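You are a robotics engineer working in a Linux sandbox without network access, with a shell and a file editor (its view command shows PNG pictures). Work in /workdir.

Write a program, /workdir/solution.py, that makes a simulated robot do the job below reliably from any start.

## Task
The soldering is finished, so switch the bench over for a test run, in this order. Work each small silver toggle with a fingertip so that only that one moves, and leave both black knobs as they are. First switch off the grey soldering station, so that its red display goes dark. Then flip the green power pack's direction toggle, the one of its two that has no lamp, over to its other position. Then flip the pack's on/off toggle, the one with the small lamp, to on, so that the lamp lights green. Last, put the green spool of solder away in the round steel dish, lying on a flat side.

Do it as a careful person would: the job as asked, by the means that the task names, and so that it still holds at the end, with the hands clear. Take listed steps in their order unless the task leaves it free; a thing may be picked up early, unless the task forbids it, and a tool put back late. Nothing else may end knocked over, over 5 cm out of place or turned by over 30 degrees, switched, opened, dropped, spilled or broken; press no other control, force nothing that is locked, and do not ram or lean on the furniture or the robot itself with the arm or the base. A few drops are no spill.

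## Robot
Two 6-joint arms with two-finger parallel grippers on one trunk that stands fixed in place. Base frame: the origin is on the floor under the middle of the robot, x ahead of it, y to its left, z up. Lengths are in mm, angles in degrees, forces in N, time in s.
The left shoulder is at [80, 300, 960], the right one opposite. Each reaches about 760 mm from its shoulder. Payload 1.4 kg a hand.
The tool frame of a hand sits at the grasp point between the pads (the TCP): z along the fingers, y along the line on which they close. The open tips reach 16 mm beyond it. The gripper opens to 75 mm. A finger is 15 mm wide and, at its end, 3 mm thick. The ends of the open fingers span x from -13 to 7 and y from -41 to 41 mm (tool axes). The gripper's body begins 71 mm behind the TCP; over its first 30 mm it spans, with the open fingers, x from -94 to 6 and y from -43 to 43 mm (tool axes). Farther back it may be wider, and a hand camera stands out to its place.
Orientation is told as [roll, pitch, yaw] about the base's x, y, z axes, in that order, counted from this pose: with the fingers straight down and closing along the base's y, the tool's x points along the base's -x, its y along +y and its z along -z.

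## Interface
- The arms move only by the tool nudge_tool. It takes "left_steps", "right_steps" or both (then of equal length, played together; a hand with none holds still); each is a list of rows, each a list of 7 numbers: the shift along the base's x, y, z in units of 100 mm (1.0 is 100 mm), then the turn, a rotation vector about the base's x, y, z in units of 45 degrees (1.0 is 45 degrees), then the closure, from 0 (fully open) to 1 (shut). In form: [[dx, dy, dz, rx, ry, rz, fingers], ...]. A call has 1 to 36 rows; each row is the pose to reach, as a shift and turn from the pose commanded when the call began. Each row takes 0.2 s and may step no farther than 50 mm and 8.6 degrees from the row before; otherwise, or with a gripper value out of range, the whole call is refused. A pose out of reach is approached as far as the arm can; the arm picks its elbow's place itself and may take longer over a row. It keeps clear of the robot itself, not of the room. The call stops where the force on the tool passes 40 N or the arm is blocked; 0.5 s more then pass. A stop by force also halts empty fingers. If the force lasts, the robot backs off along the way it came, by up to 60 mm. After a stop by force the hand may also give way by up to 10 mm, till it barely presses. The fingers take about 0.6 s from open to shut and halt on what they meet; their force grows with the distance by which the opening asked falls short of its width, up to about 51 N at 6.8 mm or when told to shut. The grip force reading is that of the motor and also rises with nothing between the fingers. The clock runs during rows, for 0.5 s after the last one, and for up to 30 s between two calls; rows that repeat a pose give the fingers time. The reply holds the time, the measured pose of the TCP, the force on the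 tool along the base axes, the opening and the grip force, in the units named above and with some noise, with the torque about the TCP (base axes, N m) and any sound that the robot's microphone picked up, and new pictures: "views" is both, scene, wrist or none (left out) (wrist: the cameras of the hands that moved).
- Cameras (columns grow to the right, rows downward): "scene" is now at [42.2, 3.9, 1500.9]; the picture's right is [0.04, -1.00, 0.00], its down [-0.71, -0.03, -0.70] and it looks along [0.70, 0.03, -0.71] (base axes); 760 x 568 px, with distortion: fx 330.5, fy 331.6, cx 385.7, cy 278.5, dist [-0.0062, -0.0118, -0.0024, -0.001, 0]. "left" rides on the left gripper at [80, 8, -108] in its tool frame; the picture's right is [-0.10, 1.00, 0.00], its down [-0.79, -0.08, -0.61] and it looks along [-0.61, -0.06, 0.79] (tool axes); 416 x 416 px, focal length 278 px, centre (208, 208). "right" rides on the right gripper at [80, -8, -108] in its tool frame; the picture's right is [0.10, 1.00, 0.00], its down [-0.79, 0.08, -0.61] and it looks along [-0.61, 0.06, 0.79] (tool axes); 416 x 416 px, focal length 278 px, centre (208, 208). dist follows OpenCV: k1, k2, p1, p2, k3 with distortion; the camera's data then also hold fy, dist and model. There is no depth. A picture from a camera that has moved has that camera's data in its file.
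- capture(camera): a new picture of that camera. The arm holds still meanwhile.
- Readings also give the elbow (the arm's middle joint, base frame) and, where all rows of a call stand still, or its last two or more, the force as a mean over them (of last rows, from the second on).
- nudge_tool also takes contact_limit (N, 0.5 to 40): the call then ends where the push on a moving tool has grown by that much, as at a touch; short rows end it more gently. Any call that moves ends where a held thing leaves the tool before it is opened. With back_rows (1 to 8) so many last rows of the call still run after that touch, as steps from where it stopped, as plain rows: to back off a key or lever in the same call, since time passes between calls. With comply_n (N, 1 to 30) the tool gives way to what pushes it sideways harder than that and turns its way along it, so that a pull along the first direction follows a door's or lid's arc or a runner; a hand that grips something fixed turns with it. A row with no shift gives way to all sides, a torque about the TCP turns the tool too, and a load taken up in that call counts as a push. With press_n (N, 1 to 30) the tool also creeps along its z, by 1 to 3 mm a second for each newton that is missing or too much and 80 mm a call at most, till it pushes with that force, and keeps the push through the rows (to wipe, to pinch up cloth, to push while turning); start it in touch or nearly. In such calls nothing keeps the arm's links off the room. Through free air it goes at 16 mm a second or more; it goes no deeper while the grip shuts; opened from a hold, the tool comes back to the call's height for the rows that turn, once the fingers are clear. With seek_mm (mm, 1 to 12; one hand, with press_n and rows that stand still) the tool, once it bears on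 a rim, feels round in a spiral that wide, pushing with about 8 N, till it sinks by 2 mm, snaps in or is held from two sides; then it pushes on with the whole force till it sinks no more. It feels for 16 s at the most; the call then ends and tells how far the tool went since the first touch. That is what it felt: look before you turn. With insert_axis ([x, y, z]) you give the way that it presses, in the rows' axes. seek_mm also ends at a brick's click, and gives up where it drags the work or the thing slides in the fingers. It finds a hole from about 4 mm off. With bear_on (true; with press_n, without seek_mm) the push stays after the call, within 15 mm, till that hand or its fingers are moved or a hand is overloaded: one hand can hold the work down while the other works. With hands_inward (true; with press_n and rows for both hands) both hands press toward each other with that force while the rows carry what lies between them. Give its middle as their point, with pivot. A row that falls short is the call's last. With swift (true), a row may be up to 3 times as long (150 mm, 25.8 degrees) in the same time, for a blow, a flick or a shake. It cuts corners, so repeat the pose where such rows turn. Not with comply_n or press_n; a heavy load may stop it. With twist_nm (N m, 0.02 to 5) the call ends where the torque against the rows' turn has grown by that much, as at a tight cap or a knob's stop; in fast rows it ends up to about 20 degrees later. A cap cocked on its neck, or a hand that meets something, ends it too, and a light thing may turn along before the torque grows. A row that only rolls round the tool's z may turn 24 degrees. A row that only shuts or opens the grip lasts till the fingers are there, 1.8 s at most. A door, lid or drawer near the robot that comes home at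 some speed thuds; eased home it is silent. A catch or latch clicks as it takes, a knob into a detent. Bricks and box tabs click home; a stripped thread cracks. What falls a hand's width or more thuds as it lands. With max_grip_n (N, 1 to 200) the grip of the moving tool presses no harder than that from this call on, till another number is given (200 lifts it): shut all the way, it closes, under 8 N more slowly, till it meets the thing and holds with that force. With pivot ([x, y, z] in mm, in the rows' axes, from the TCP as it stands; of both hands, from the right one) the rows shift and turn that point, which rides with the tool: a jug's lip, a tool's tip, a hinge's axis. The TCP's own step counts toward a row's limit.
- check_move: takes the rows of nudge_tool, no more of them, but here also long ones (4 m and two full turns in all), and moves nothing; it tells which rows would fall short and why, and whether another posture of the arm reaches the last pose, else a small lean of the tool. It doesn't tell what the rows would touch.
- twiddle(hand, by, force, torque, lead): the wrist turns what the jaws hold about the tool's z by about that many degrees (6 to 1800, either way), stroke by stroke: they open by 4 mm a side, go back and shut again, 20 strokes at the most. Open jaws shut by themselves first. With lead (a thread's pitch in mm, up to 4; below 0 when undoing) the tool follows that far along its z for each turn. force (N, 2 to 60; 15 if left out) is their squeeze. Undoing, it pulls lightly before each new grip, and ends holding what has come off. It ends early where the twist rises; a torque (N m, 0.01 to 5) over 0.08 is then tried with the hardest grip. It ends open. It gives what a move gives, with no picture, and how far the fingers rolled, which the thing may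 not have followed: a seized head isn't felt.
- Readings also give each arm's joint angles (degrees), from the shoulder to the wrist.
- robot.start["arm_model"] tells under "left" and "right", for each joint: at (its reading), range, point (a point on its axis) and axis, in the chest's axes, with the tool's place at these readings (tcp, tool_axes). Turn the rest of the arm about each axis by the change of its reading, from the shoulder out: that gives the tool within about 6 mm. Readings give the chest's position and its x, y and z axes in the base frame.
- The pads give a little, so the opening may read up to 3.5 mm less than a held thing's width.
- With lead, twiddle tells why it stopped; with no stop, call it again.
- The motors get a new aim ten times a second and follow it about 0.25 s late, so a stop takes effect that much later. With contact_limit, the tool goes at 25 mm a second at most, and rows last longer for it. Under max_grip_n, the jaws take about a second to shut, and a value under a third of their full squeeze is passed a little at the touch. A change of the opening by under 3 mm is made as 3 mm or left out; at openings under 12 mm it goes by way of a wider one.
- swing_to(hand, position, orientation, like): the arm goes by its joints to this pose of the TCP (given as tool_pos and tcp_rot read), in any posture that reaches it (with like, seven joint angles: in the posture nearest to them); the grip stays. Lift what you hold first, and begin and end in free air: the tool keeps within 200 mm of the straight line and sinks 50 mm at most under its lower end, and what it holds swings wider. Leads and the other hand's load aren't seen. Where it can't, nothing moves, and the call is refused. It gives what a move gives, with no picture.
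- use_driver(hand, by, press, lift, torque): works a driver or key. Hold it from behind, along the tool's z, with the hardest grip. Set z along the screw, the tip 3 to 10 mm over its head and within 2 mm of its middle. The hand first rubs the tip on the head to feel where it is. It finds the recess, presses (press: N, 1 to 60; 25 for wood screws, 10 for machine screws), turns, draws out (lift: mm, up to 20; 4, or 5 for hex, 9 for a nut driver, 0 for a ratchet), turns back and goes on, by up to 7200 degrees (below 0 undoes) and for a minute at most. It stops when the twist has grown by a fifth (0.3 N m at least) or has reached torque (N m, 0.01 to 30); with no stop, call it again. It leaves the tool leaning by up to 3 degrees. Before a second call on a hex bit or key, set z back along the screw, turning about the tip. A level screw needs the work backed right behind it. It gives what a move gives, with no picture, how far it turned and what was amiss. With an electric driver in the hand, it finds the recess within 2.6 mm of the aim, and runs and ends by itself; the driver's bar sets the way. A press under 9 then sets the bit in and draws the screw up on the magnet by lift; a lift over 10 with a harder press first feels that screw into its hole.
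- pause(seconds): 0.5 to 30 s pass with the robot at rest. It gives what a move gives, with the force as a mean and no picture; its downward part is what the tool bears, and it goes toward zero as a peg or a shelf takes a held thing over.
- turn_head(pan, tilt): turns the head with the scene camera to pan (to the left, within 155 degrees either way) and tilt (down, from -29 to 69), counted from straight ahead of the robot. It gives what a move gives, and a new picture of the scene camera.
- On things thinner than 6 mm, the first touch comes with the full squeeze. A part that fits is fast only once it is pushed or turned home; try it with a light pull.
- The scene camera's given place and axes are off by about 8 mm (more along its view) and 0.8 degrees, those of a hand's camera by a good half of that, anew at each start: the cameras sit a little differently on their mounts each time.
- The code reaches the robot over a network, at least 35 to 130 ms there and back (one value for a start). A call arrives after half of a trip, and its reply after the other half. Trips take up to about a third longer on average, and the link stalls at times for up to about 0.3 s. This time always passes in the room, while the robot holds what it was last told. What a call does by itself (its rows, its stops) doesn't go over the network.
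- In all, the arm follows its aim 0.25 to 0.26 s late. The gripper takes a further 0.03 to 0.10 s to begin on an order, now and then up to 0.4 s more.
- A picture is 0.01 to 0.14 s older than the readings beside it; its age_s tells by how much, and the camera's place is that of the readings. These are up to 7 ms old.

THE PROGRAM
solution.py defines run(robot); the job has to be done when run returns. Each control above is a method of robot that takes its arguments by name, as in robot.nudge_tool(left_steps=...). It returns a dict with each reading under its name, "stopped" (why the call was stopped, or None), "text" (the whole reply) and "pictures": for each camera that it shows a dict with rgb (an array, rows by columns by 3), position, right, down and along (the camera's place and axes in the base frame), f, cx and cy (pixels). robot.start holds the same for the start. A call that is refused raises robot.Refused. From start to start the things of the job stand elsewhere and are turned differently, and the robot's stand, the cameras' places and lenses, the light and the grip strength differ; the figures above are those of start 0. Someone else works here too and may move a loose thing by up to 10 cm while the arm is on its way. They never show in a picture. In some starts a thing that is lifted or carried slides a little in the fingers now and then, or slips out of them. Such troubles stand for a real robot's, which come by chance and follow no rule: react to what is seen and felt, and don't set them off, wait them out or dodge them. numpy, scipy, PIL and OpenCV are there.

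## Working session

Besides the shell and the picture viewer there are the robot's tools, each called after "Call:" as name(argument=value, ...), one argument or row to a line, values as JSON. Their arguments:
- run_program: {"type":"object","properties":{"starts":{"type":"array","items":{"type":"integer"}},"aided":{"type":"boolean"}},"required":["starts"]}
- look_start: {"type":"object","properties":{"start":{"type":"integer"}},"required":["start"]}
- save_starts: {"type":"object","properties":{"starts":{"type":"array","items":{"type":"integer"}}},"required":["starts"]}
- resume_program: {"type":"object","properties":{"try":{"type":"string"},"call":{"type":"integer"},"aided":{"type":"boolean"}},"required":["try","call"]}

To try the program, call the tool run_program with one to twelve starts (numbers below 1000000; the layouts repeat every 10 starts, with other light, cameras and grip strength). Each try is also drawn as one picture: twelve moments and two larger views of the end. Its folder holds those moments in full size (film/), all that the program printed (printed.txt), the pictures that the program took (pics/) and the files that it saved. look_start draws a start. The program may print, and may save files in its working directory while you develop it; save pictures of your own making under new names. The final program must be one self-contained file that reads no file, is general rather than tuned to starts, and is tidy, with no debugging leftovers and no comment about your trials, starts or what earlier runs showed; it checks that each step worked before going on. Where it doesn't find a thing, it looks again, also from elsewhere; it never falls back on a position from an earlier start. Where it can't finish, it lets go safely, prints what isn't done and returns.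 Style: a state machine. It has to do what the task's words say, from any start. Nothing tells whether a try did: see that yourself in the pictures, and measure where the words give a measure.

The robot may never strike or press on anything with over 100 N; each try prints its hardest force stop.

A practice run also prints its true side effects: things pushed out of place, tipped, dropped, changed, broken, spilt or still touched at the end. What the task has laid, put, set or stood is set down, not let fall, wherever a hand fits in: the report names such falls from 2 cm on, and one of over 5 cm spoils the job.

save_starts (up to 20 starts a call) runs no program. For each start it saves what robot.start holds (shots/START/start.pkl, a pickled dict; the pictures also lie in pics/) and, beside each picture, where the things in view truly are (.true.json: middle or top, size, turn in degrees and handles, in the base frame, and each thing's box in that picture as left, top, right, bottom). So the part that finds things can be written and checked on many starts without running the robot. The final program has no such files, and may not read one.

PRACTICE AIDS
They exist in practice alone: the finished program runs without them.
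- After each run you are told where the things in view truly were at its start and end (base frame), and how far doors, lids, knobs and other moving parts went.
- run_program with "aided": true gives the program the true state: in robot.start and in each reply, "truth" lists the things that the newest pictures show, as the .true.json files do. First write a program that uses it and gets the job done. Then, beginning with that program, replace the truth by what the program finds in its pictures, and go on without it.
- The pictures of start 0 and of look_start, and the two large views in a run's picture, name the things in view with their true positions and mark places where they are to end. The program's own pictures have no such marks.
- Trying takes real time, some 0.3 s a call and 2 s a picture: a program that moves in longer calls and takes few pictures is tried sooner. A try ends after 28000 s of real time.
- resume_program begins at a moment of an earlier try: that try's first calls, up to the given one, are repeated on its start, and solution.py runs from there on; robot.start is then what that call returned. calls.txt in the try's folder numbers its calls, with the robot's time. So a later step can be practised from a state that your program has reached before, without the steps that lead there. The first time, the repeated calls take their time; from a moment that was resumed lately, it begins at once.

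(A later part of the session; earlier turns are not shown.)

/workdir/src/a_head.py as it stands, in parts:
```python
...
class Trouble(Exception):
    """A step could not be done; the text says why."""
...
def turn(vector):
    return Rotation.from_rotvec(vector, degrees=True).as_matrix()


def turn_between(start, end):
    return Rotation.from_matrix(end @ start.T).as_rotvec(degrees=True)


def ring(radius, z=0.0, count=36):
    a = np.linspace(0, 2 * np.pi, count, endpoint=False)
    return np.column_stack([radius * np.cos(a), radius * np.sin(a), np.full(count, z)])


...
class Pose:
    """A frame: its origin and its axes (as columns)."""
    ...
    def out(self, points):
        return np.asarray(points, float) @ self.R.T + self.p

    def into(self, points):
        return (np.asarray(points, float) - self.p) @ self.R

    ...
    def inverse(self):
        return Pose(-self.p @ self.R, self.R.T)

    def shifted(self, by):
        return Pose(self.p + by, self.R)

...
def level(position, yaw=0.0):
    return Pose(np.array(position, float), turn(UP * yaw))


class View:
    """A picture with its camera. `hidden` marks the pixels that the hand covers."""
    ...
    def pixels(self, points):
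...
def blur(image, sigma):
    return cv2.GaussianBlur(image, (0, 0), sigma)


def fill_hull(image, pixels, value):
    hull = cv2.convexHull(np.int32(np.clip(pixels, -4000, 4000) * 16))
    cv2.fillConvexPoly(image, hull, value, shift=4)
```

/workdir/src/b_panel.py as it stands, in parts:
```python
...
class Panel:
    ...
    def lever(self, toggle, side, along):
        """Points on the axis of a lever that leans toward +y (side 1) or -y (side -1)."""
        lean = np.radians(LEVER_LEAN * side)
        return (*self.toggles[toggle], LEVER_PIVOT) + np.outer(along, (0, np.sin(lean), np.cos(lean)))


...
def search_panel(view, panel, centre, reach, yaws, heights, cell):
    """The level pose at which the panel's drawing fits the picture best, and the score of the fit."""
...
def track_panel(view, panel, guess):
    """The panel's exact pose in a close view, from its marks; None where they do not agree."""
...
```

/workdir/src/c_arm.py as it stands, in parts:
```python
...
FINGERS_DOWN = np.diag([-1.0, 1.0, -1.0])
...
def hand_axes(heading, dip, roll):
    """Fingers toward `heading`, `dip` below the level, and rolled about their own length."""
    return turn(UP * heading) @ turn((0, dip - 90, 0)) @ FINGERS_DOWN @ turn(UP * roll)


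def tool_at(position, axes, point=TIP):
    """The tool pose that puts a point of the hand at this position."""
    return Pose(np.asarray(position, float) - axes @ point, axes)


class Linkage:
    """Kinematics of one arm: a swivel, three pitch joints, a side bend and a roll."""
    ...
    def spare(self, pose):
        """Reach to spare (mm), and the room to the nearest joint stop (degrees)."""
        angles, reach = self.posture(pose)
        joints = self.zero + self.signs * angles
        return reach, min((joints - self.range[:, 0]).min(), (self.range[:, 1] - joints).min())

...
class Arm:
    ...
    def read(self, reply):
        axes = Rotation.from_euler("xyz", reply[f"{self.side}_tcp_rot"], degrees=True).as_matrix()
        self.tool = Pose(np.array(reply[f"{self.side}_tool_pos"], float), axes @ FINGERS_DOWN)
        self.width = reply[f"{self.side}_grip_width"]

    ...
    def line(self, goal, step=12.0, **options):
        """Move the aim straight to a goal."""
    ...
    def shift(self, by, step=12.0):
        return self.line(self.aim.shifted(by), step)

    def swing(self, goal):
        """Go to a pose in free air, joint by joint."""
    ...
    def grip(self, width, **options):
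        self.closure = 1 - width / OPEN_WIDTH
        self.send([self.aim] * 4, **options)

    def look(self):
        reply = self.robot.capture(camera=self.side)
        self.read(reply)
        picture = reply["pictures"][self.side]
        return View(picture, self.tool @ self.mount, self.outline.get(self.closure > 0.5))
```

```bash
cd /workdir; cat > src/d_hand.py <<'EOF'

# ---------------------------------------------------------------- the hand's own shape

def finger_points(width, behind):
    """Points round both fingers, at these distances behind their tips."""
    points = []
    for back, sign in product(behind, (-1, 1)):
        thick = np.interp(back, (0, 20, 70), (1.5, 7.5, 29))
        for x, y in product(np.linspace(TIP[0], -8 - 0.78 * back, 2 + int(back / 12)), (0, thick / 2, thick)):
            points.append((x, sign * (width / 2 + y), TIP[2] - back))
    return np.array(points)


def body_points(width):
    """Points round the gripper's body, its motor and its camera."""
    across = np.linspace(-1, 1, 9)
    points = [list(product(np.linspace(-94, 6, 9), across * 45, (-71, -86, -101))),
              list(product(np.linspace(-94, 6, 9), across * (width / 2 + 31), (-54, -80)))]
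    points += [ring(radius, z, 12) + (-44, 0, 0) for z, radius in ((-125, 30), (-150, 30), (-180, 42), (-220, 45))]
    points += [ring(radius, z, 8) + (88, 0, -118) for z, radius in ((-18, 10), (0, 22), (18, 10))]
    points += [np.linspace((0, 0, -122), (70, 0, -118), 5)]
    return np.vstack(points)


def hand_outline(view, tool, width):
    """The pixels of the hand's camera that its fingers and body cover."""
    covered = np.zeros(view.rgb.shape[:2], np.uint8)
    fingers = finger_points(width, (0, 20, 70))
    for sign in (-1, 1):
        fill_hull(covered, view.pixels(tool.out(fingers[fingers[:, 1] * sign >= 0])), 1)
    reach = max(45, width / 2 + 31)
    fill_hull(covered, view.pixels(tool.out(list(product((-94, 6), (-reach, reach), (-54, -95))))), 1)
    return cv2.dilate(covered, np.ones((5, 5))) > 0


def fingertip_pixel(grey, expected):
    """The end of the dark finger that points up the picture near this pixel, or None."""
    half, zoom = 24, 4
    left, top = np.int32(expected) - half
    window = cv2.resize(blur(grey, 0.6)[top:top + 2 * half, left:left + 2 * half], None,
                        fx=zoom, fy=zoom, interpolation=cv2.INTER_CUBIC)
    dark, light = np.percentile(window, (3, 60))
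    _, parts = cv2.connectedComponents(np.uint8(window < (dark + light) / 2))
    root = parts[-1][parts[-1] > 0]
    if light < 1.4 * dark or not len(root):
        return None
    rows, columns = np.nonzero(parts == np.bincount(root).argmax())
    end = columns[rows < rows.min() + 3 * zoom]
    if rows.min() == 0 or np.ptp(end) > 9 * zoom:
        return None
    return (np.array([end.mean(), rows.min()]) + 0.5) / zoom - 0.5 + (left, top)


def calibrate(arm):
    """Learn where the camera sits on the hand, from the open fingertips against the pale bench."""
    arm.line(arm.aim.shifted(UP * 110), step=30)
    tips = np.array([TIP + (0, sign * (arm.width / 2 + 1), 0) for sign in (-1, 1)])
    inward = -np.sign(arm.home.p[1])
    palest = 0
    for number, (ahead, aside) in enumerate(((50, 0), (80, 30), (60, 60), (100, 0), (30, 90), (110, 70))):
        arm.swing(Pose(arm.home.p + (ahead, aside * inward, 150), hand_axes(0, 65, 0)))
        view = arm.look()
        palest = np.maximum(palest, view.rgb.mean(-1))
        found = [fingertip_pixel(palest, pixel) for pixel in view.pixels(arm.tool.out(tips))]
        if number == 0 or any(pixel is None for pixel in found):
            continue
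        fit = least_squares(lambda x: (view.pixels(arm.tool.out(tips - x)) - found).ravel(), np.zeros(3))
        if np.abs(fit.fun).max() < 2 and np.linalg.norm(fit.x) < 15:
            arm.mount = arm.mount.shifted(fit.x)
            view.pose = arm.tool @ arm.mount
            arm.outline = {shut: hand_outline(view, arm.tool, 0 if shut else OPEN_WIDTH) for shut in (False, True)}
            return
    raise Trouble(f"the {arm.side} camera does not show the fingertips")


# ---------------------------------------------------------------- keeping clear

def gap_to_box(points, pose, panel):
    beyond = np.abs(pose.into(points) + UP * panel.size[2] / 2) - np.array(panel.size) / 2
    return np.linalg.norm(np.maximum(beyond, 0), axis=1) + np.minimum(beyond.max(1), 0)


def gap_to_post(points, top, radius):
    """Distance to an upright cylinder, given the middle of its top."""
    beyond = np.column_stack([np.linalg.norm((points - top)[:, :2], axis=1) - radius, points[:, 2] - top[2]])
    return np.linalg.norm(np.maximum(beyond, 0), axis=1) + np.minimum(beyond.max(1), 0)


def gap_to_panels(points, placed, spared=None):
    """The least distance to the boxes, their knobs and every lever but the spared one."""
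    gaps = []
    for panel, pose in placed:
        x, y, radius, top = panel.knob
        gaps += [gap_to_box(points, pose, panel), gap_to_post(points, pose.out((x, y, top)), radius)]
        for toggle, side in product(panel.toggles, (-1, 1)):
            if (panel.name, toggle) != spared:
                end = pose.out(panel.lever(toggle, side, [LEVER_LENGTH + LEVER_RADIUS])[0])
                gaps.append(gap_to_post(points, end, LEVER_RADIUS))
    return np.min(gaps)

EOF
cat > src/e_toggle.py <<'EOF'

# ---------------------------------------------------------------- flipping a toggle

class Stroke:
    """A fingertip's way across one lever, toward +y (side 1) or -y (side -1) of its panel."""
    START, END = -17.0, 2.0

    def __init__(self, panel, toggle, side, axes, pose):
        self.panel, self.toggle, self.side, self.axes = panel, toggle, side, axes
        pointing = pose.R.T @ axes[:, 2]
        self.ahead = 6.0 * np.sign(pointing[0])
        self.height = 14.0 + 5.0 * pointing[2]

    def point(self, along, above=0.0):
        """The fingertip's place in the panel's frame, so far past the lever's pivot."""
        x, y = self.panel.toggles[self.toggle]
        return np.array([x + self.ahead, y + self.side * along, self.height + above])


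def plan_stroke(linkage, placed, panel, pose, toggle, side):
    """The hand's best posture for a stroke: in reach, clear of all else, its flat side leading."""
    cloud = np.vstack([finger_points(0, np.arange(20, 71, 8)), body_points(0)])
    push = pose.R[:, 1] * side
    bearing = linkage.bearing(pose.out((*panel.toggles[toggle], 0)))
    best = (-np.inf, None)
    for aside, dip, roll in product(range(-30, 31, 5), range(6, 80, 2), range(-110, 111, 10)):
        if abs(roll) < 60:
            continue
        axes = hand_axes(bearing + aside, dip, roll)
        facing = axes[:, 0] @ push
        if facing < 0.75:
            continue
        stroke = Stroke(panel, toggle, side, axes, pose)
        tools = [tool_at(pose.out(stroke.point(along)), axes) for along in (stroke.START - 3, stroke.END + 5)]
        reach, room = np.min([linkage.spare(tool) for tool in tools], axis=0)
        if reach < 1 or room < 6:
            continue
        gap = min(gap_to_panels(tool.out(cloud), placed, (panel.name, toggle)) for tool in tools)
        camera_height = (axes @ (80, 0, -124))[2]
        score = min(gap, 16) + 0.5 * min(reach, 12) + 25 * facing + 0.05 * min(camera_height, 100)
        if score > best[0]:
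            best = (score, stroke)
            stroke.info = (aside, dip, roll, gap, reach, room, facing, camera_height)
    if best[1] is None:
        raise Trouble(f"the {panel.name}'s toggle is out of reach")
    return best[1]

EOF
cat > dev/t_plan.py <<'EOF'
import pickle,sys,time,glob
exec(''.join(open(f).read() for f in sorted(glob.glob('src/[a-e]_*.py'))))
np.set_printoptions(precision=2,suppress=True,linewidth=200)
st=pickle.load(open('shots/0/start.pkl','rb')); L=Linkage(st,'left')
for y,dx in ((60,0),(60,6),(110,0),(160,0)):
    pp,sp=level((640+dx,y,902)),level((835+dx,y+20,920)); placed=[(PACK,pp),(STATION,sp)]
    for P,pose,t,side in ((STATION,sp,'power',-1),(PACK,pp,'direction',1),(PACK,pp,'direction',-1),(PACK,pp,'power',1)):
        t0=time.time(); s=plan_stroke(L,placed,P,pose,t,side); print(y,dx,P.name,t,side,np.array(s.info),round(time.time()-t0,1))
EOF
python3 dev/t_plan.py
```

```text
60 0 soldering station power -1 [  5.    12.   -80.     5.7    3.2   24.54   0.95  12.19] 0.5
60 0 power pack direction 1 [-20.    56.    60.    12.92  13.4   37.12   0.91  80.43] 2.0
60 0 power pack direction -1 [   5.     64.   -100.     14.98   11.67   17.21    0.98  117.54] 1.7
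60 0 power pack power 1 [ 25.    54.    90.    21.73  18.49  38.61   1.   100.32] 2.2
60 6 soldering station power -1 [  5.    10.   -90.     1.92   1.94  21.7    0.97  21.53] 0.4
60 6 power pack direction 1 [-10.    56.    70.    10.64  13.28  37.82   0.93  87.5 ] 1.9
60 6 power pack direction -1 [  -5.     62.   -110.     14.49   14.16   17.42    0.97  122.33] 1.7
60 6 power pack power 1 [ 25.    54.    90.    21.73  13.59  36.58   1.   100.32] 2.1
110 0 soldering station power -1 [  10.     24.   -100.      8.66    5.79   14.45    0.99   63.13] 0.7
110 0 power pack direction 1 [  5.    60.    80.    12.25  13.81  33.92   0.99 100.44] 2.3
110 0 power pack direction -1 [  10.     68.   -100.     16.     15.49   11.92    1.    120.17] 2.0
110 0 power pack power 1 [ 20.    54.    90.    21.73  48.27  48.8    1.   100.32] 2.5
160 0 soldering station power -1 [ 15.    26.   -90.    13.83   8.62  21.31   1.    54.36] 0.9
160 0 power pack direction 1 [-15.    64.    60.    16.    11.61  27.39   0.97  93.92] 2.6
160 0 power pack direction -1 [ 15.    68.   -90.    16.04  24.3   16.78   1.   114.97] 2.4
160 0 power pack power 1 [ 15.    56.    90.    22.24  65.75  47.56   1.   102.8 ] 2.8
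```

```bash
cd /workdir; cat > dev/t_plan2.py <<'EOF'
import pickle,sys,time,glob
exec(''.join(open(f).read() for f in sorted(glob.glob('src/[a-d]_*.py'))))
np.set_printoptions(precision=1,suppress=True,linewidth=200)
st=pickle.load(open('shots/0/start.pkl','rb')); L=Linkage(st,'left')
for y,dx in ((60,0),(60,6),(60,12),(110,0)):
  pp,sp=level((640+dx,y,902)),level((835+dx,y+20,920))
  for w in (0,30,50,75):
    cloud=np.vstack([finger_points(w,np.arange(20,71,8)),body_points(w)])
    res=[]
    b=L.bearing(sp.p+(-38,-23,0))
    for aside,dip,roll in product(range(-15,21,5),range(0,30,1),range(-115,-59,5)):
        A=hand_axes(b+aside,dip,roll)
        s=-np.sign(A[2,1]); pt=TIP+(0,s*(w/2+1.5) if w else 0,0)
        T=[tool_at(sp.out((-38+6,-23+a,16)),A,pt) for a in (18,-4)]
        reach,room=np.min([L.spare(t) for t in T],0)
        if reach<2.5 or room<3: continue
        g1=min(gap_to_panels(t.out(cloud),[(PACK,pp)]) for t in T); g2=min(gap_to_panels(t.out(cloud),[(STATION,sp)],(STATION.name,'power')) for t in T)
        res.append((min(g1,g2*1.6),g1,g2,aside,dip,roll,reach,(T[0].out((80,8,-108))-sp.p)[2]))
    print(y,dx,w,np.array(max(res)) if res else None)
EOF
python3 dev/t_plan2.py
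```

```text
60 0 0 [  9.3   9.3  12.1   5.   13.  -85.    3.6  29.8]
60 0 30 [ 15.3  16.3   9.6   0.    7.  -85.    2.8  33.1]
60 0 50 [ 16.   16.   11.    5.    8.  -80.    3.   38.6]
60 0 75 [ 15.8  15.8  10.4  10.    6.  -70.    2.8  32.8]
60 6 0 [  4.8   4.8   8.3   5.   10.  -90.    2.6  29.7]
60 6 30 [ 11.4  11.4   9.4   5.    5.  -80.    3.1  22.3]
60 6 50 [ 12.6  12.6   8.3  15.    9.  -95.    3.5  60. ]
60 6 75 [ 13.4  13.4   8.8  10.    6.  -90.    2.7  59.8]
60 12 0 [ -3.1  -3.1   8.1  10.    5.  -85.    2.7  12.4]
60 12 30 [  2.7   2.7   7.1  10.    0.  -75.    3.2   5.1]
60 12 50 [   4.3    4.3    4.1   15.     6.  -100.     2.6   59.9]
60 12 75 [  7.9   7.9   7.6  15.    2.  -90.    3.1  51.3]
110 0 0 [ 17.9  17.9  14.7   0.   18.  -80.    3.1  34.6]
110 0 30 [ 23.2  24.1  14.5  10.   21.  -95.    2.6  74.4]
110 0 50 [ 23.1  23.7  14.5   5.   14.  -70.    2.6  38.3]
110 0 75 [ 21.6  23.7  13.5   5.   11.  -60.    2.9  29.7]
```

```bash
cd /workdir; cat > src/e_toggle.py <<'EOF'

# ---------------------------------------------------------------- flipping a toggle

class Stroke:
    """A fingertip's way across one lever, toward +y (side 1) or -y (side -1) of its panel.

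    With the gripper open, the lower finger alone does the work and the hand rides higher.
    """
    START, END = -17.0, 2.0

    def __init__(self, panel, toggle, side, axes, width, pose):
        self.panel, self.toggle, self.side, self.axes, self.width = panel, toggle, side, axes, width
        self.finger = TIP - (0, np.sign(axes[2, 1]) * (width / 2 + 1.5) * bool(width), 0)
        pointing = pose.R.T @ axes[:, 2]
        self.ahead = 6.0 * np.sign(pointing[0])
        self.height = 15.5 + 6.0 * pointing[2]

    def tool(self, pose, along, above=0.0):
        """The tool's pose with the fingertip so far past the lever's pivot."""
        x, y = self.panel.toggles[self.toggle]
        place = (x + self.ahead, y + self.side * along, self.height + above)
        return tool_at(pose.out(place), self.axes, self.finger)

    def progress(self, pose, tool):
        """Where the fingertip is: off its track across, along it, and above it."""
        x, y = self.panel.toggles[self.toggle]
        return (pose.into(tool.out(self.finger)) - (x + self.ahead, y, self.height)) * (1, self.side, 1)


def plan_stroke(linkage, placed, panel, toggle, side):
    """The hand's best posture for a stroke: in reach, clear of all else, its flat side leading."""
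    pose = placed[panel.name][1]
    clouds = {width: np.vstack([finger_points(width, np.arange(20, 71, 10)), body_points(width)])
              for width in (0.0, OPEN_WIDTH)}
    push = pose.R[:, 1] * side
    bearing = linkage.bearing(pose.out((*panel.toggles[toggle], 0)))
    best = (-np.inf, None)
    for aside, dip, roll in product(range(-20, 21, 5), range(0, 80, 2), range(-110, 111, 10)):
        axes = hand_axes(bearing + aside, dip, roll)
        facing = axes[:, 0] @ push
        if facing < 0.85:
            continue
        for width in clouds if dip < 30 else (0.0,):
            stroke = Stroke(panel, toggle, side, axes, width, pose)
            tools = [stroke.tool(pose, along) for along in (stroke.START, stroke.END + 2)]
            reach, room = np.min([linkage.spare(tool) for tool in tools], axis=0)
            if reach < 1 or room < 6:
                continue
            gap = min(gap_to_panels(tool.out(clouds[width]), placed.values(), (panel.name, toggle)) for tool in tools)
            camera_height = (axes @ ((80, 0, -108) - stroke.finger))[2]
            score = min(gap, 16) + 0.6 * min(reach, 10) + 25 * facing + 0.08 * min(camera_height, 100)
            if score > best[0]:
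                best = (score, stroke)
                stroke.info = (width, aside, dip, roll, gap, reach, room, facing, camera_height)
    if best[1] is None:
        raise Trouble(f"the {panel.name}'s toggle is out of reach")
    return best[1]

EOF
sed -i 's/placed=\[(PACK,pp),(STATION,sp)\]/placed={PACK.name:(PACK,pp),STATION.name:(STATION,sp)}/; s/plan_stroke(L,placed,P,pose,t,side)/plan_stroke(L,placed,P,t,side)/' dev/t_plan.py; python3 dev/t_plan.py
cat > dev/logwrap.py <<'EOF'


import pickle as _pickle
np.set_printoptions(precision=1, suppress=True, linewidth=200)
LOG = []


class _Logged:
    def __init__(self, robot):
        self._robot, self.start, self.Refused = robot, robot.start, robot.Refused
        LOG.append(("start", {}, robot.start))

    def __getattr__(self, name):
        def call(**kw):
            reply = getattr(self._robot, name)(**kw)
            LOG.append((name, kw, reply))
            return reply
        return call


def truth(name):
    for _, _, r in reversed(LOG):
        for t in r.get("truth", []):
            if t["name"] == name:
                return t


def note(*a):
    LOG.append(("note", {}, {"note": a}))


_run = run


def run(robot):
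    try:
        _run(_Logged(robot))
    finally:
        _pickle.dump(LOG, open("log.pkl", "wb"))
EOF
cat > dev/exp1.py <<'EOF'

def run(robot):
    v=View(robot.turn_head(pan=0,tilt=42)['pictures']['scene'])
    y=truth('power pack')['centre'][1]
    placed={PACK.name:(PACK,level((640,y,902))),STATION.name:(STATION,level((835,y+20,920)))}
    arm=Arm(robot,'left'); m0=arm.mount
    calibrate(arm); print('mount',arm.mount.p-m0.p,m0.p)
    note('mount',arm.mount.p,arm.mount.R)
    for P,t,side,nm in ((STATION,'power',-1,'soldering station switch'),(PACK,'direction',1,'direction switch'),(PACK,'power',1,'power pack switch')):
        def look(tag,search=False):
            v=arm.look(); old=placed[P.name][1]; g=old
            if search: sc,g=search_panel(v,P,old.p,45,old.yaw+np.arange(-12,13,4),old.p[2]+np.arange(-30,31,10),2)
            q=track_panel(v,P,g)
            if q is None: print('LOST'); q=old
            fix=q@old.inverse()
            for k,(a,b) in list(placed.items()): placed[k]=(a,fix@b)
            note('pose',P.name,tag,q.p,q.R)
            tr=truth(nm); r=LOG[-2][2]
            print(tag,'t',r['time_s'],'pose',q.p,turn_between(np.eye(3),q.R),'tip',s.progress(q,arm.tool),'aim',s.progress(q,arm.aim),'F',r['left_wrist_force'],'ang',tr and tr['now'],[l for l in arm.heard.split('\n') if 'sound' in l or 'hear' in l or 'reach' in l or 'click' in l])
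            return q
        s=plan_stroke(arm.linkage,placed,P,t,side); print(np.array(s.info))
        arm.closure=1-s.width/75
        h=s.tool(placed[P.name][1],s.START,75)
        h=h.shifted(-30*turn(UP*arm.linkage.bearing(h.p))[:,0])
        arm.swing(h); q=look('hover',True)
        s=plan_stroke(arm.linkage,placed,P,t,side); print(np.array(s.info))
        if abs(arm.closure-(1-s.width/75))>.1: arm.grip(s.width)
        n=len(LOG); arm.reach(s.tool(q,s.START,25),within=3); q=look('above %d'%(len(LOG)-n))
        for k in range(2):
            n=len(LOG); arm.reach(s.tool(q,s.START),step=6); q=look('down %d'%(len(LOG)-n))
        for k in range(12):
            pr=s.progress(q,arm.tool)
            arm.shift(q.R@(-0.5*pr[0],3*side,-0.5*pr[2])); q=look('push')
            if s.progress(q,arm.tool)[1]>2: break
        arm.shift(q.R@(0,-14*side,0)); q=look('back')
        arm.shift(UP*35); q=look('up')
        arm.shift(UP*50-40*turn(UP*arm.linkage.bearing(h.p))[:,0]); q=look('up2')
        note('done',P.name,t)
    robot.capture(camera='scene')
EOF
cat src/[a-e]_*.py dev/exp1.py dev/logwrap.py > solution.py
```

```text
60 0 soldering station power -1 [ 75.    20.     6.   -90.     9.46   8.84  25.65   1.    51.75] 0.7
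60 0 power pack direction 1 [  0.   -15.    56.    60.    13.19  13.48  37.77   0.93  82.11] 1.9
60 0 power pack direction -1 [   0.      0.     64.   -110.     15.74   16.57   12.55    0.98  122.55] 1.5
60 0 power pack power 1 [  0.    20.    54.    90.    22.42  30.48  44.42   0.99 100.32] 2.0
60 6 soldering station power -1 [ 75.    20.     4.   -90.     8.6    5.83  26.42   1.    47.55] 0.5
60 6 power pack direction 1 [ 0.   -5.   56.   70.   11.6  11.   35.47  0.96 88.65] 1.9
60 6 power pack direction -1 [   0.      0.     64.   -110.     15.75   11.48   12.5     0.98  122.55] 1.5
60 6 power pack power 1 [  0.    20.    54.    90.    22.42  25.55  42.92   0.99 100.32] 2.0
110 0 soldering station power -1 [ 75.    15.    14.   -90.    12.85   8.68  24.36   1.    67.84] 1.0
110 0 power pack direction 1 [  0.   -10.    62.    70.    14.49  11.64  30.46   0.96  97.6 ] 2.3
110 0 power pack direction -1 [  0.    20.    68.   -90.    16.1   12.14  11.67   1.   114.97] 1.9
110 0 power pack power 1 [  0.    20.    54.    90.    22.42  49.66  49.11   1.   100.32] 2.4
160 0 soldering station power -1 [ 75.    15.    18.   -90.    14.12   9.84  23.39   1.    75.41] 1.2
160 0 power pack direction 1 [  0.   -15.    66.    70.    16.12  11.93  25.54   0.97 102.99] 2.6
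160 0 power pack direction -1 [  0.    15.    68.   -90.    16.15  24.71  17.09   1.   114.97] 2.2
160 0 power pack power 1 [  0.    15.    56.    90.    22.91  66.88  47.85   1.   102.8 ] 2.7
```

Call:
run_program(
  starts=[0],
  aided=true,
)

```text
start 0: the program crashed; ended at 4 s after 4 calls; force stops 0; side effects: none; picture: runs/005_start0/film.png
truly, at the start (base frame, mm): power pack switch middle [580.0, 92.0, 914.0], turned to -0.0 degrees (shut 0.0, open 40.0); spool of solder middle [669.0, -273.0, 866.0], turned -41.0 degrees; parts dish top [554.0, -100.0, 864.0], turned 177.0 degrees; power pack cord middle [538.0, 348.0, 863.0]; steel parts dish middle [554.0, -100.0, 871.0], turned 177.0 degrees; red feeder wire middle [546.0, 53.0, 854.0]; soldering station cord middle [690.0, 353.0, 862.0]; black feeder wire middle [568.0, 46.0, 854.0]; power pack middle [640.0, 110.0, 876.0], turned 0.0 degrees; throttle knob middle [670.0, 108.0, 911.0], turned to 0.0 degrees (shut 0.0, open 270.0); steel gluing weight middle [700.0, -100.0, 860.0], turned 0.0 degrees; medium track section middle [780.0, -165.0, 851.0], turned 0.0 degrees; brown box van middle [700.0, -19.0, 869.0], turned 0.0 degrees
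truly, at the end (base frame, mm): direction switch middle [611.0, 92.0, 914.0], turned to -0.0 degrees (shut 0.0, open 40.0); power pack switch middle [580.0, 92.0, 914.0], turned to -0.0 degrees (shut 0.0, open 40.0); spool of solder middle [669.0, -273.0, 866.0], turned -41.0 degrees; parts dish top [554.0, -100.0, 864.0], turned 177.0 degrees; power pack cord middle [538.0, 348.0, 863.0]; power pack plug middle [520.0, 498.0, 960.0], turned 0.0 degrees; steel parts dish middle [554.0, -100.0, 871.0], turned 177.0 degrees; soldering station plug middle [630.0, 498.0, 960.0], turned 0.0 degrees; soldering station cord middle [690.0, 353.0, 862.0]; power pack middle [640.0, 110.0, 876.0], turned 0.0 degrees; throttle knob middle [670.0, 108.0, 911.0], turned to 0.0 degrees (shut 0.0, open 270.0); red feeder wire middle [546.0, 53.0, 854.0]; black feeder wire middle [568.0, 46.0, 854.0]; steel gluing weight middle [700.0, -100.0, 860.0], turned 0.0 degrees; medium track section middle [780.0, -165.0, 851.0], turned 0.0 degrees; brown box van middle [700.0, -19.0, 869.0], turned 0.0 degrees
truly, parts that move: power pack switch turns from 0 (shut) to 40 (open) degrees: -0 at the start, -0 to -0 on the way, -0 at the end; throttle knob turns from 0 (shut) to 270 (open) degrees: 0 at the start, 0 to 0 on the way, 0 at the end; direction switch turns from 0 (shut) to 40 (open) degrees: -0 at the start, -0 to -0 on the way, -0 at the end
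Traceback (most recent call last):
  File "solution.py", line 716, in run
    _run(_Logged(robot))
    ~~~~^^^^^^^^^^^^^^^^
  File "solution.py", line 647, in run
    calibrate(arm); print('mount',arm.mount.p-m0.p,m0.p)
    ~~~~~~~~~^^^^^
  File "solution.py", line 544, in calibrate
    view = arm.look()
  File "solution.py", line 479, in look
    self.read(reply)
    ~~~~~~~~~^^^^^^^
  File "solution.py", line 407, in read
    axes = Rotation.from_euler("xyz", reply[f"{self.side}_tcp_rot"], degrees=True).as_matrix()
                                      ~~~~~^^^^^^^^^^^^^^^^^^^^^^^^
KeyError: 'left_tcp_rot'
```

```bash
cd /workdir; python3 - <<'EOF'
import pickle,sys
exec(''.join(open('src/'+f).read() for f in ('a_head.py','c_arm.py')))
np.set_printoptions(precision=1,suppress=True,linewidth=200)
for run in ('003_start0','004_start5'):
    log=pickle.load(open(f'runs/{run}/log.pkl','rb'))
    for t,r in log:
        if 'left' in r['pictures'] and 'left_tool_pos' in r:
            P=Pose(np.array(r['left_tool_pos']),Rotation.from_euler('xyz',r['left_tcp_rot'],degrees=True).as_matrix()@FINGERS_DOWN)
            c=View(r['pictures']['left']).pose
            print(t,P.into(c.p),c.p-P.out((80,8,-108)))
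l=pickle.load(open('runs/005_start0/log.pkl','rb')); print(l[-1][2].keys(), l[-1][2]['text'])
EOF
```

```text
start [  78.9    7.2 -107.2] [ 1.1 -0.8 -0.8]
up [  79.     7.2 -107.3] [ 1.  -0.8 -0.7]
half [  79.1    7.2 -107.1] [ 0.9 -0.8 -0.9]
shut [  79.7    7.1 -107.2] [ 0.3 -0.9 -0.8]
p0 [  80.2    7.4 -107.1] [ 0.8 -0.5 -0.6]
p1 [  80.4    7.7 -107.1] [ 0.5 -0.6 -0.6]
p2 [  80.3    7.7 -107.2] [ 0.5 -0.5 -0.6]
s0 [  80.4    8.1 -107.1] [ 0.6 -0.6 -0.6]
s1 [  80.3    8.2 -107. ] [ 0.7 -0.4 -0.7]
s2 [  80.2    8.1 -106.9] [ 0.9 -0.4 -0.6]
s3 [  80.1    8.5 -107.4] [ 0.3 -0.3 -0.7]
b [  80.2    7.5 -106.8] [ 0.7 -0.8 -0.7]
b2 [  79.4    7.7 -107.3] [ 0.4 -0.8 -0.4]
p3 [  79.6    8.1 -106.7] [ 0.4 -0.7 -1. ]
s4 [  79.5    7.5 -106.9] [ 0.4 -0.6 -1. ]
s5 [  79.5    7.5 -107.2] [ 0.3 -0.6 -0.8]
home [  79.6    7.3 -107.2] [ 0.7 -0.7 -0.6]
start [  79.5    8.5 -107.2] [ 0.5  0.5 -0.8]
b [  80.2    8.7 -107.7] [ 0.4  0.6 -0.3]
c [  80.7    8.6 -108.1] [ 0.3  0.7 -0.5]
d [  79.2    8.6 -107.7] [ 0.7  0.5 -0.6]
d2 [  80.     8.9 -108. ] [ 0.4  0.6 -0.6]
e [  80.8    7.7 -107.9] [ 0.1  0.4 -0.7]
f [  80.4    6.9 -107.8] [ 0.2  0.5 -1.1]
g [  81.2    8.  -108.1] [ 0.5  0.8 -0.7]
g2 [  79.9    9.1 -107.9] [ 0.6  0.6 -0.6]
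dict_keys(['stopped', 'text', 'taken', 'truth', 'pictures']) taken
```

```bash
cd /workdir; python3 - <<'EOF'
s=open('src/c_arm.py').read()
s=s.replace('''        reply = self.robot.capture(camera=self.side)
        self.read(reply)
        picture = reply["pictures"][self.side]
''','''        picture = self.robot.capture(camera=self.side)["pictures"][self.side]
''')
open('src/c_arm.py','w').write(s)
s=open('dev/exp1.py').read()
s=s.replace("r=LOG[-2][2]","r=[x[2] for x in LOG if 'time_s' in x[2]][-1]")
open('dev/exp1.py','w').write(s)
EOF
cat src/[a-e]_*.py dev/exp1.py dev/logwrap.py > solution.py
```

```text
(no output)
```

Call:
run_program(
  starts=[0],
  aided=true,
)

```text
start 0: the program crashed; ended at 100 s after 97 calls; force stops 0; side effects: none; picture: runs/006_start0/film.png
truly, at the start (base frame, mm): power pack switch middle [580.0, 92.0, 914.0], turned to -0.0 degrees (shut 0.0, open 40.0); spool of solder middle [669.0, -273.0, 866.0], turned -41.0 degrees; parts dish top [554.0, -100.0, 864.0], turned 177.0 degrees; power pack cord middle [538.0, 348.0, 863.0]; steel parts dish middle [554.0, -100.0, 871.0], turned 177.0 degrees; red feeder wire middle [546.0, 53.0, 854.0]; soldering station cord middle [690.0, 353.0, 862.0]; black feeder wire middle [568.0, 46.0, 854.0]; power pack middle [640.0, 110.0, 876.0], turned 0.0 degrees; throttle knob middle [670.0, 108.0, 911.0], turned to 0.0 degrees (shut 0.0, open 270.0); steel gluing weight middle [700.0, -100.0, 860.0], turned 0.0 degrees; medium track section middle [780.0, -165.0, 851.0], turned 0.0 degrees; brown box van middle [700.0, -19.0, 869.0], turned 0.0 degrees
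truly, at the end (base frame, mm): spool of solder middle [669.0, -273.0, 866.0], turned -41.0 degrees; parts dish top [554.0, -100.0, 864.0], turned 177.0 degrees; steel parts dish middle [554.0, -100.0, 871.0], turned 177.0 degrees; red feeder wire middle [546.0, 53.0, 854.0]; black feeder wire middle [568.0, 47.0, 854.0]; brown box van middle [700.0, -19.0, 869.0], turned 0.0 degrees; power pack middle [640.0, 110.0, 876.0], turned 0.0 degrees; steel gluing weight middle [700.0, -100.0, 860.0], turned 0.0 degrees; medium track section middle [780.0, -165.0, 851.0], turned 0.0 degrees; blue shunter loco middle [840.0, -19.0, 869.0], turned 0.0 degrees; temperature knob middle [849.0, 110.0, 929.0], turned to 0.0 degrees (shut 0.0, open 270.0); soldering station middle [835.0, 130.0, 885.0], turned 0.0 degrees; brass track gauge middle [880.0, -90.0, 855.0], turned 0.0 degrees; power pack cord middle [538.0, 348.0, 863.0]
truly, parts that move: power pack switch turns from 0 (shut) to 40 (open) degrees: -0 at the start, -0 to -0 on the way, -0 at the end; throttle knob turns from 0 (shut) to 270 (open) degrees: 0 at the start, 0 to 0 on the way, 0 at the end; direction switch turns from 0 (shut) to 40 (open) degrees: -0 at the start, -0 to 40 on the way, 40 at the end; soldering station switch turns from 0 (shut) to 40 (open) degrees: 40 at the start, 38.9 to 40 on the way, 40 at the end; temperature knob turns from 0 (shut) to 270 (open) degrees: 0 at the start, 0 to 0 on the way, 0 at the end
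.2 []
push t 75.8 pose [638.7 116.1 898.2] [-2.5  0.9  3.5] tip [ -0.6 -11.4  -6.8] aim [ 0.5 -7.7 -0.3] F [13.7, -7.7, 2.6] ang 1.1 []
push t 77.1 pose [638.7 116.1 898. ] [-2.6  1.   3.5] tip [ -0.8 -11.2  -6.5] aim [ 0.7 -4.8  3.3] F [9.5, -6.1, 0.8] ang 1.9 []
push t 78.4 pose [638.7 116.2 898.1] [-2.2  1.   3.6] tip [ -0.9 -10.4  -2.8] aim [ 1.1 -1.8  6.6] F [6.9, -4.9, 1.1] ang 3.4 []
push t 79.7 pose [638.7 116.2 898.9] [-1.7  0.9  3.5] tip [-1.  -6.7 -1.4] aim [1.6 1.3 7.4] F [6.6, -4.0, 0.5] ang 15.7 []
push t 81.0 pose [639.1 116.  898.9] [-2.   0.9  3.4] tip [-0.3  0.5 -0.5] aim [1.8 4.5 8. ] F [7.4, -3.9, 0.5] ang 40.0 ['heard: click']
push t 82.3 pose [639.1 116.4 898.7] [-1.9  0.9  3.5] tip [-0.2  0.5 -0.3] aim [1.8 7.2 8.4] F [7.4, -4.6, 1.7] ang 40.0 []
push t 83.6 pose [639.1 116.5 898.9] [-1.9  0.9  3.5] tip [-0.2  0.5 -0.2] aim [ 1.9 10.1  8.4] F [7.0, -5.2, 0.5] ang 40.0 []
push t 84.9 pose [639.3 116.7 898.9] [-1.9  0.9  3.6] tip [-0.3  0.5 -0.1] aim [ 1.9 12.9  8.5] F [7.4, -4.8, 0.5] ang 40.0 []
push t 86.2 pose [639.6 116.6 898.7] [-1.7  0.8  3.6] tip [-0.4  0.6  0.2] aim [ 1.7 16.1  8.9] F [8.6, -6.1, 1.1] ang 40.0 []
push t 87.5 pose [639.8 116.3 898.2] [-1.2  0.9  3.7] tip [-0.7  1.   0.9] aim [ 1.6 19.7  9.3] F [6.9, -6.1, 1.8] ang 40.0 []
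back t 89.0 pose [640.5 110.4 894.2] [ 0.3 -0.5  4.1] tip [ 2.2 10.  20.8] aim [ 1.6 11.8 14.3] F [-14.0, 6.9, -4.4] ang 40.0 []
LOST
up t 90.7 pose [640.5 110.4 894.2] [ 0.3 -0.5  4.1] tip [ 0.3 11.1 49.6] aim [ 1.2 11.8 53.3] F [4.9, -2.2, 1.7] ang 40.0 []
LOST
up2 t 93.0 pose [640.5 110.4 894.2] [ 0.3 -0.5  4.1] tip [-39.2  40.  119. ] aim [-42.7  42.3 126.3] F [6.1, -2.8, 2.1] ang 40.0 []
[ 0.  20.  48.  80.  46.8 15.8 40.2  5.  83.6]
LOST
hover t 100.0 pose [640.5 110.4 894.2] [ 0.3 -0.5  4.1] tip [-110.5 -636.3  304. ] aim [-108.9 -630.4  299.1] F [1.0, -0.8, 1.0] ang -0.0 []
Traceback (most recent call last):
  File "solution.py", line 714, in run
    _run(_Logged(robot))
    ~~~~^^^^^^^^^^^^^^^^
  File "solution.py", line 664, in run
    s=plan_stroke(arm.linkage,placed,P,t,side); print(np.array(s.info))
  File "solution.py", line 636, in plan_stroke
    raise Trouble(f"the {panel.name}'s toggle is out of reach")
<run_path>.Trouble: the power pack's toggle is out of reach
```

```bash
cd /workdir; cat runs/006_start0/printed.txt
```

```text
mount [-3.2  2.8  4.3] [  78.9    7.2 -107.2]
[ 75.   15.   14.  -90.   12.9   8.7  24.4   1.   67.8]
hover t 10.4 pose [843.4 127.5 924.1] [-2.6 -0.8  0.5] tip [-38.1 -24.6  76.8] aim [-36.5 -23.1  71.2] F [3.7, -0.9, 1.8] ang 40.0 []
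[ 75.   15.    8.  -90.   10.6  11.5  25.9   1.   55.9]
above 1 t 13.6 pose [842.7 130.3 925.1] [-2.9 -0.5  0.2] tip [  0.7 -14.9  21.7] aim [  2.3 -12.5  17.9] F [-8.8, 3.1, -0.3] ang 40.0 []
down 8 t 23.1 pose [843.3 133.3 926.4] [-3.6 -0.6  0.2] tip [ -0.8 -14.    0.5] aim [ -1.4 -13.4  12.1] F [9.0, -2.3, -1.4] ang 40.0 []
down 1 t 24.3 pose [843.1 135.1 926.3] [-3.5 -0.5  0.5] tip [ -1.5 -14.3  -1.3] aim [ -1.2 -14.7  11.6] F [9.7, -2.3, -1.1] ang 40.0 []
push t 25.7 pose [842.8 132.8 926.5] [-3.5 -0.7  0.3] tip [ -1.3 -14.    1.5] aim [  0.  -13.7  12.3] F [8.4, -1.2, -2.3] ang 40.0 []
push t 27.0 pose [842.8 131.1 925.8] [-3.5 -0.5  0.2] tip [ -0.1 -13.9   6. ] aim [  0.6 -12.4  12.2] F [-4.0, 2.3, -1.5] ang 40.0 []
push t 28.3 pose [841.7 130.3 925.5] [-3.6 -0.1  0.4] tip [  1.6 -12.1  13.1] aim [  1.5 -10.2   9.3] F [-0.4, 0.8, 1.1] ang 40.0 []
push t 29.6 pose [841.4 130.2 925. ] [-3.8 -0.1  0.3] tip [ 1.5 -7.9 14.4] aim [ 1.1 -7.2  3.3] F [2.0, 0.0, 1.2] ang 40.0 []
push t 30.8 pose [841.5 130.6 924.3] [-3.8 -0.2  0.4] tip [ 1.  -5.4  8.7] aim [ 0.2 -3.8 -3.3] F [-8.8, 3.2, 1.3] ang 40.0 []
push t 32.1 pose [841.7 130.1 924.3] [-3.7 -0.2  0.3] tip [ 1.2 -3.7  9.3] aim [-0.5 -1.3 -7.5] F [-0.6, 0.2, 2.2] ang 39.8 []
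push t 33.4 pose [841.9 130.5 923.6] [-3.8 -0.4  0.3] tip [ 1.2 -0.5  9.6] aim [ -1.3   2.1 -11.4] F [-4.5, 1.9, 3.1] ang 39.4 []
push t 34.7 pose [841.6 129.9 923.2] [-4.  -0.4  0.2] tip [2.3 1.4 9.5] aim [ -1.5   4.7 -15.9] F [-9.1, 2.4, 3.0] ang 39.2 []
push t 36.0 pose [842.1 130.2 923. ] [-3.9 -0.4  0.2] tip [2.  3.1 9.9] aim [ -3.1   8.  -20.3] F [-1.2, 1.1, 2.4] ang 38.9 []
back t 37.4 pose [841.5 133.7 924.1] [-4. -0.  0.] tip [3.4 2.2 9.3] aim [ -2.4  -2.5 -22. ] F [8.8, -2.4, 1.9] ang 40.0 []
up t 39.1 pose [841.8 134.1 925.2] [-3.8  0.   0.4] tip [-1.6  1.3  8.3] aim [-2.9 -0.1 11.8] F [-1.2, 0.5, -2.5] ang 40.0 []
up2 t 41.4 pose [843.7 131.3 924.9] [-3.1 -0.3  0.6] tip [-41.9  -9.2  52.6] aim [-43.3 -10.   63.5] F [7.8, -2.7, -0.2] ang 40.0 []
[  0.  -20.   58.   60.   14.5  13.6  33.9   0.9  85.6]
hover t 49.7 pose [635.2 108.4 897. ] [-1.9  1.3  3. ] tip [-15.6  -1.8  92.9] aim [-17.5  -3.5  95.8] F [3.8, -1.5, 0.8] ang -0.0 []
[ 0.  -5.  62.  70.  13.8 11.2 30.7  1.  97.6]
above 4 t 57.8 pose [636.3 111.6 896.2] [-2.2  0.9  3.3] tip [ -1.3 -20.8  27.9] aim [ -1.6 -21.   25.4] F [-3.6, 1.9, -0.8] ang -0.0 []
down 8 t 68.0 pose [638.3 115.  896.8] [-2.4  0.9  3.3] tip [ -2.1 -20.   -6.6] aim [ -2.9 -19.1  -3.8] F [0.7, 0.3, 0.6] ang -0.0 []
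down 3 t 71.8 pose [638.3 115.2 897.3] [-2.5  1.   3.4] tip [ -0.2 -16.2   0.5] aim [  0.8 -15.9  -2.8] F [2.4, -1.9, 0.3] ang -0.0 []
push t 73.1 pose [638.3 115.1 897.2] [-2.4  1.   3.4] tip [  0.4 -14.3  -0.5] aim [  0.8 -12.8  -2.9] F [2.7, -2.3, 0.7] ang -0.0 []
push t 74.5 pose [638.7 115.5 897.8] [-2.5  0.9  3.5] tip [ -0.6 -11.6  -6.9] aim [  0.2 -10.2  -3.2] F [6.8, -3.3, 1.4] ang 0.2 []
push t 75.8 pose [638.7 116.1 898.2] [-2.5  0.9  3.5] tip [ -0.6 -11.4  -6.8] aim [ 0.5 -7.7 -0.3] F [13.7, -7.7, 2.6] ang 1.1 []
push t 77.1 pose [638.7 116.1 898. ] [-2.6  1.   3.5] tip [ -0.8 -11.2  -6.5] aim [ 0.7 -4.8  3.3] F [9.5, -6.1, 0.8] ang 1.9 []
push t 78.4 pose [638.7 116.2 898.1] [-2.2  1.   3.6] tip [ -0.9 -10.4  -2.8] aim [ 1.1 -1.8  6.6] F [6.9, -4.9, 1.1] ang 3.4 []
push t 79.7 pose [638.7 116.2 898.9] [-1.7  0.9  3.5] tip [-1.  -6.7 -1.4] aim [1.6 1.3 7.4] F [6.6, -4.0, 0.5] ang 15.7 []
push t 81.0 pose [639.1 116.  898.9] [-2.   0.9  3.4] tip [-0.3  0.5 -0.5] aim [1.8 4.5 8. ] F [7.4, -3.9, 0.5] ang 40.0 ['heard: click']
push t 82.3 pose [639.1 116.4 898.7] [-1.9  0.9  3.5] tip [-0.2  0.5 -0.3] aim [1.8 7.2 8.4] F [7.4, -4.6, 1.7] ang 40.0 []
push t 83.6 pose [639.1 116.5 898.9] [-1.9  0.9  3.5] tip [-0.2  0.5 -0.2] aim [ 1.9 10.1  8.4] F [7.0, -5.2, 0.5] ang 40.0 []
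push t 84.9 pose [639.3 116.7 898.9] [-1.9  0.9  3.6] tip [-0.3  0.5 -0.1] aim [ 1.9 12.9  8.5] F [7.4, -4.8, 0.5] ang 40.0 []
push t 86.2 pose [639.6 116.6 898.7] [-1.7  0.8  3.6] tip [-0.4  0.6  0.2] aim [ 1.7 16.1  8.9] F [8.6, -6.1, 1.1] ang 40.0 []
push t 87.5 pose [639.8 116.3 898.2] [-1.2  0.9  3.7] tip [-0.7  1.   0.9] aim [ 1.6 19.7  9.3] F [6.9, -6.1, 1.8] ang 40.0 []
back t 89.0 pose [640.5 110.4 894.2] [ 0.3 -0.5  4.1] tip [ 2.2 10.  20.8] aim [ 1.6 11.8 14.3] F [-14.0, 6.9, -4.4] ang 40.0 []
LOST
up t 90.7 pose [640.5 110.4 894.2] [ 0.3 -0.5  4.1] tip [ 0.3 11.1 49.6] aim [ 1.2 11.8 53.3] F [4.9, -2.2, 1.7] ang 40.0 []
LOST
up2 t 93.0 pose [640.5 110.4 894.2] [ 0.3 -0.5  4.1] tip [-39.2  40.  119. ] aim [-42.7  42.3 126.3] F [6.1, -2.8, 2.1] ang 40.0 []
[ 0.  20.  48.  80.  46.8 15.8 40.2  5.  83.6]
LOST
hover t 100.0 pose [640.5 110.4 894.2] [ 0.3 -0.5  4.1] tip [-110.5 -636.3  304. ] aim [-108.9 -630.4  299.1] F [1.0, -0.8, 1.0] ang -0.0 []
Traceback (most recent call last):
  File "solution.py", line 714, in run
    _run(_Logged(robot))
    ~~~~^^^^^^^^^^^^^^^^
  File "solution.py", line 664, in run
    s=plan_stroke(arm.linkage,placed,P,t,side); print(np.array(s.info))
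  File "solution.py", line 636, in plan_stroke
    raise Trouble(f"the {panel.name}'s toggle is out of reach")
<run_path>.Trouble: the power pack's toggle is out of reach
```

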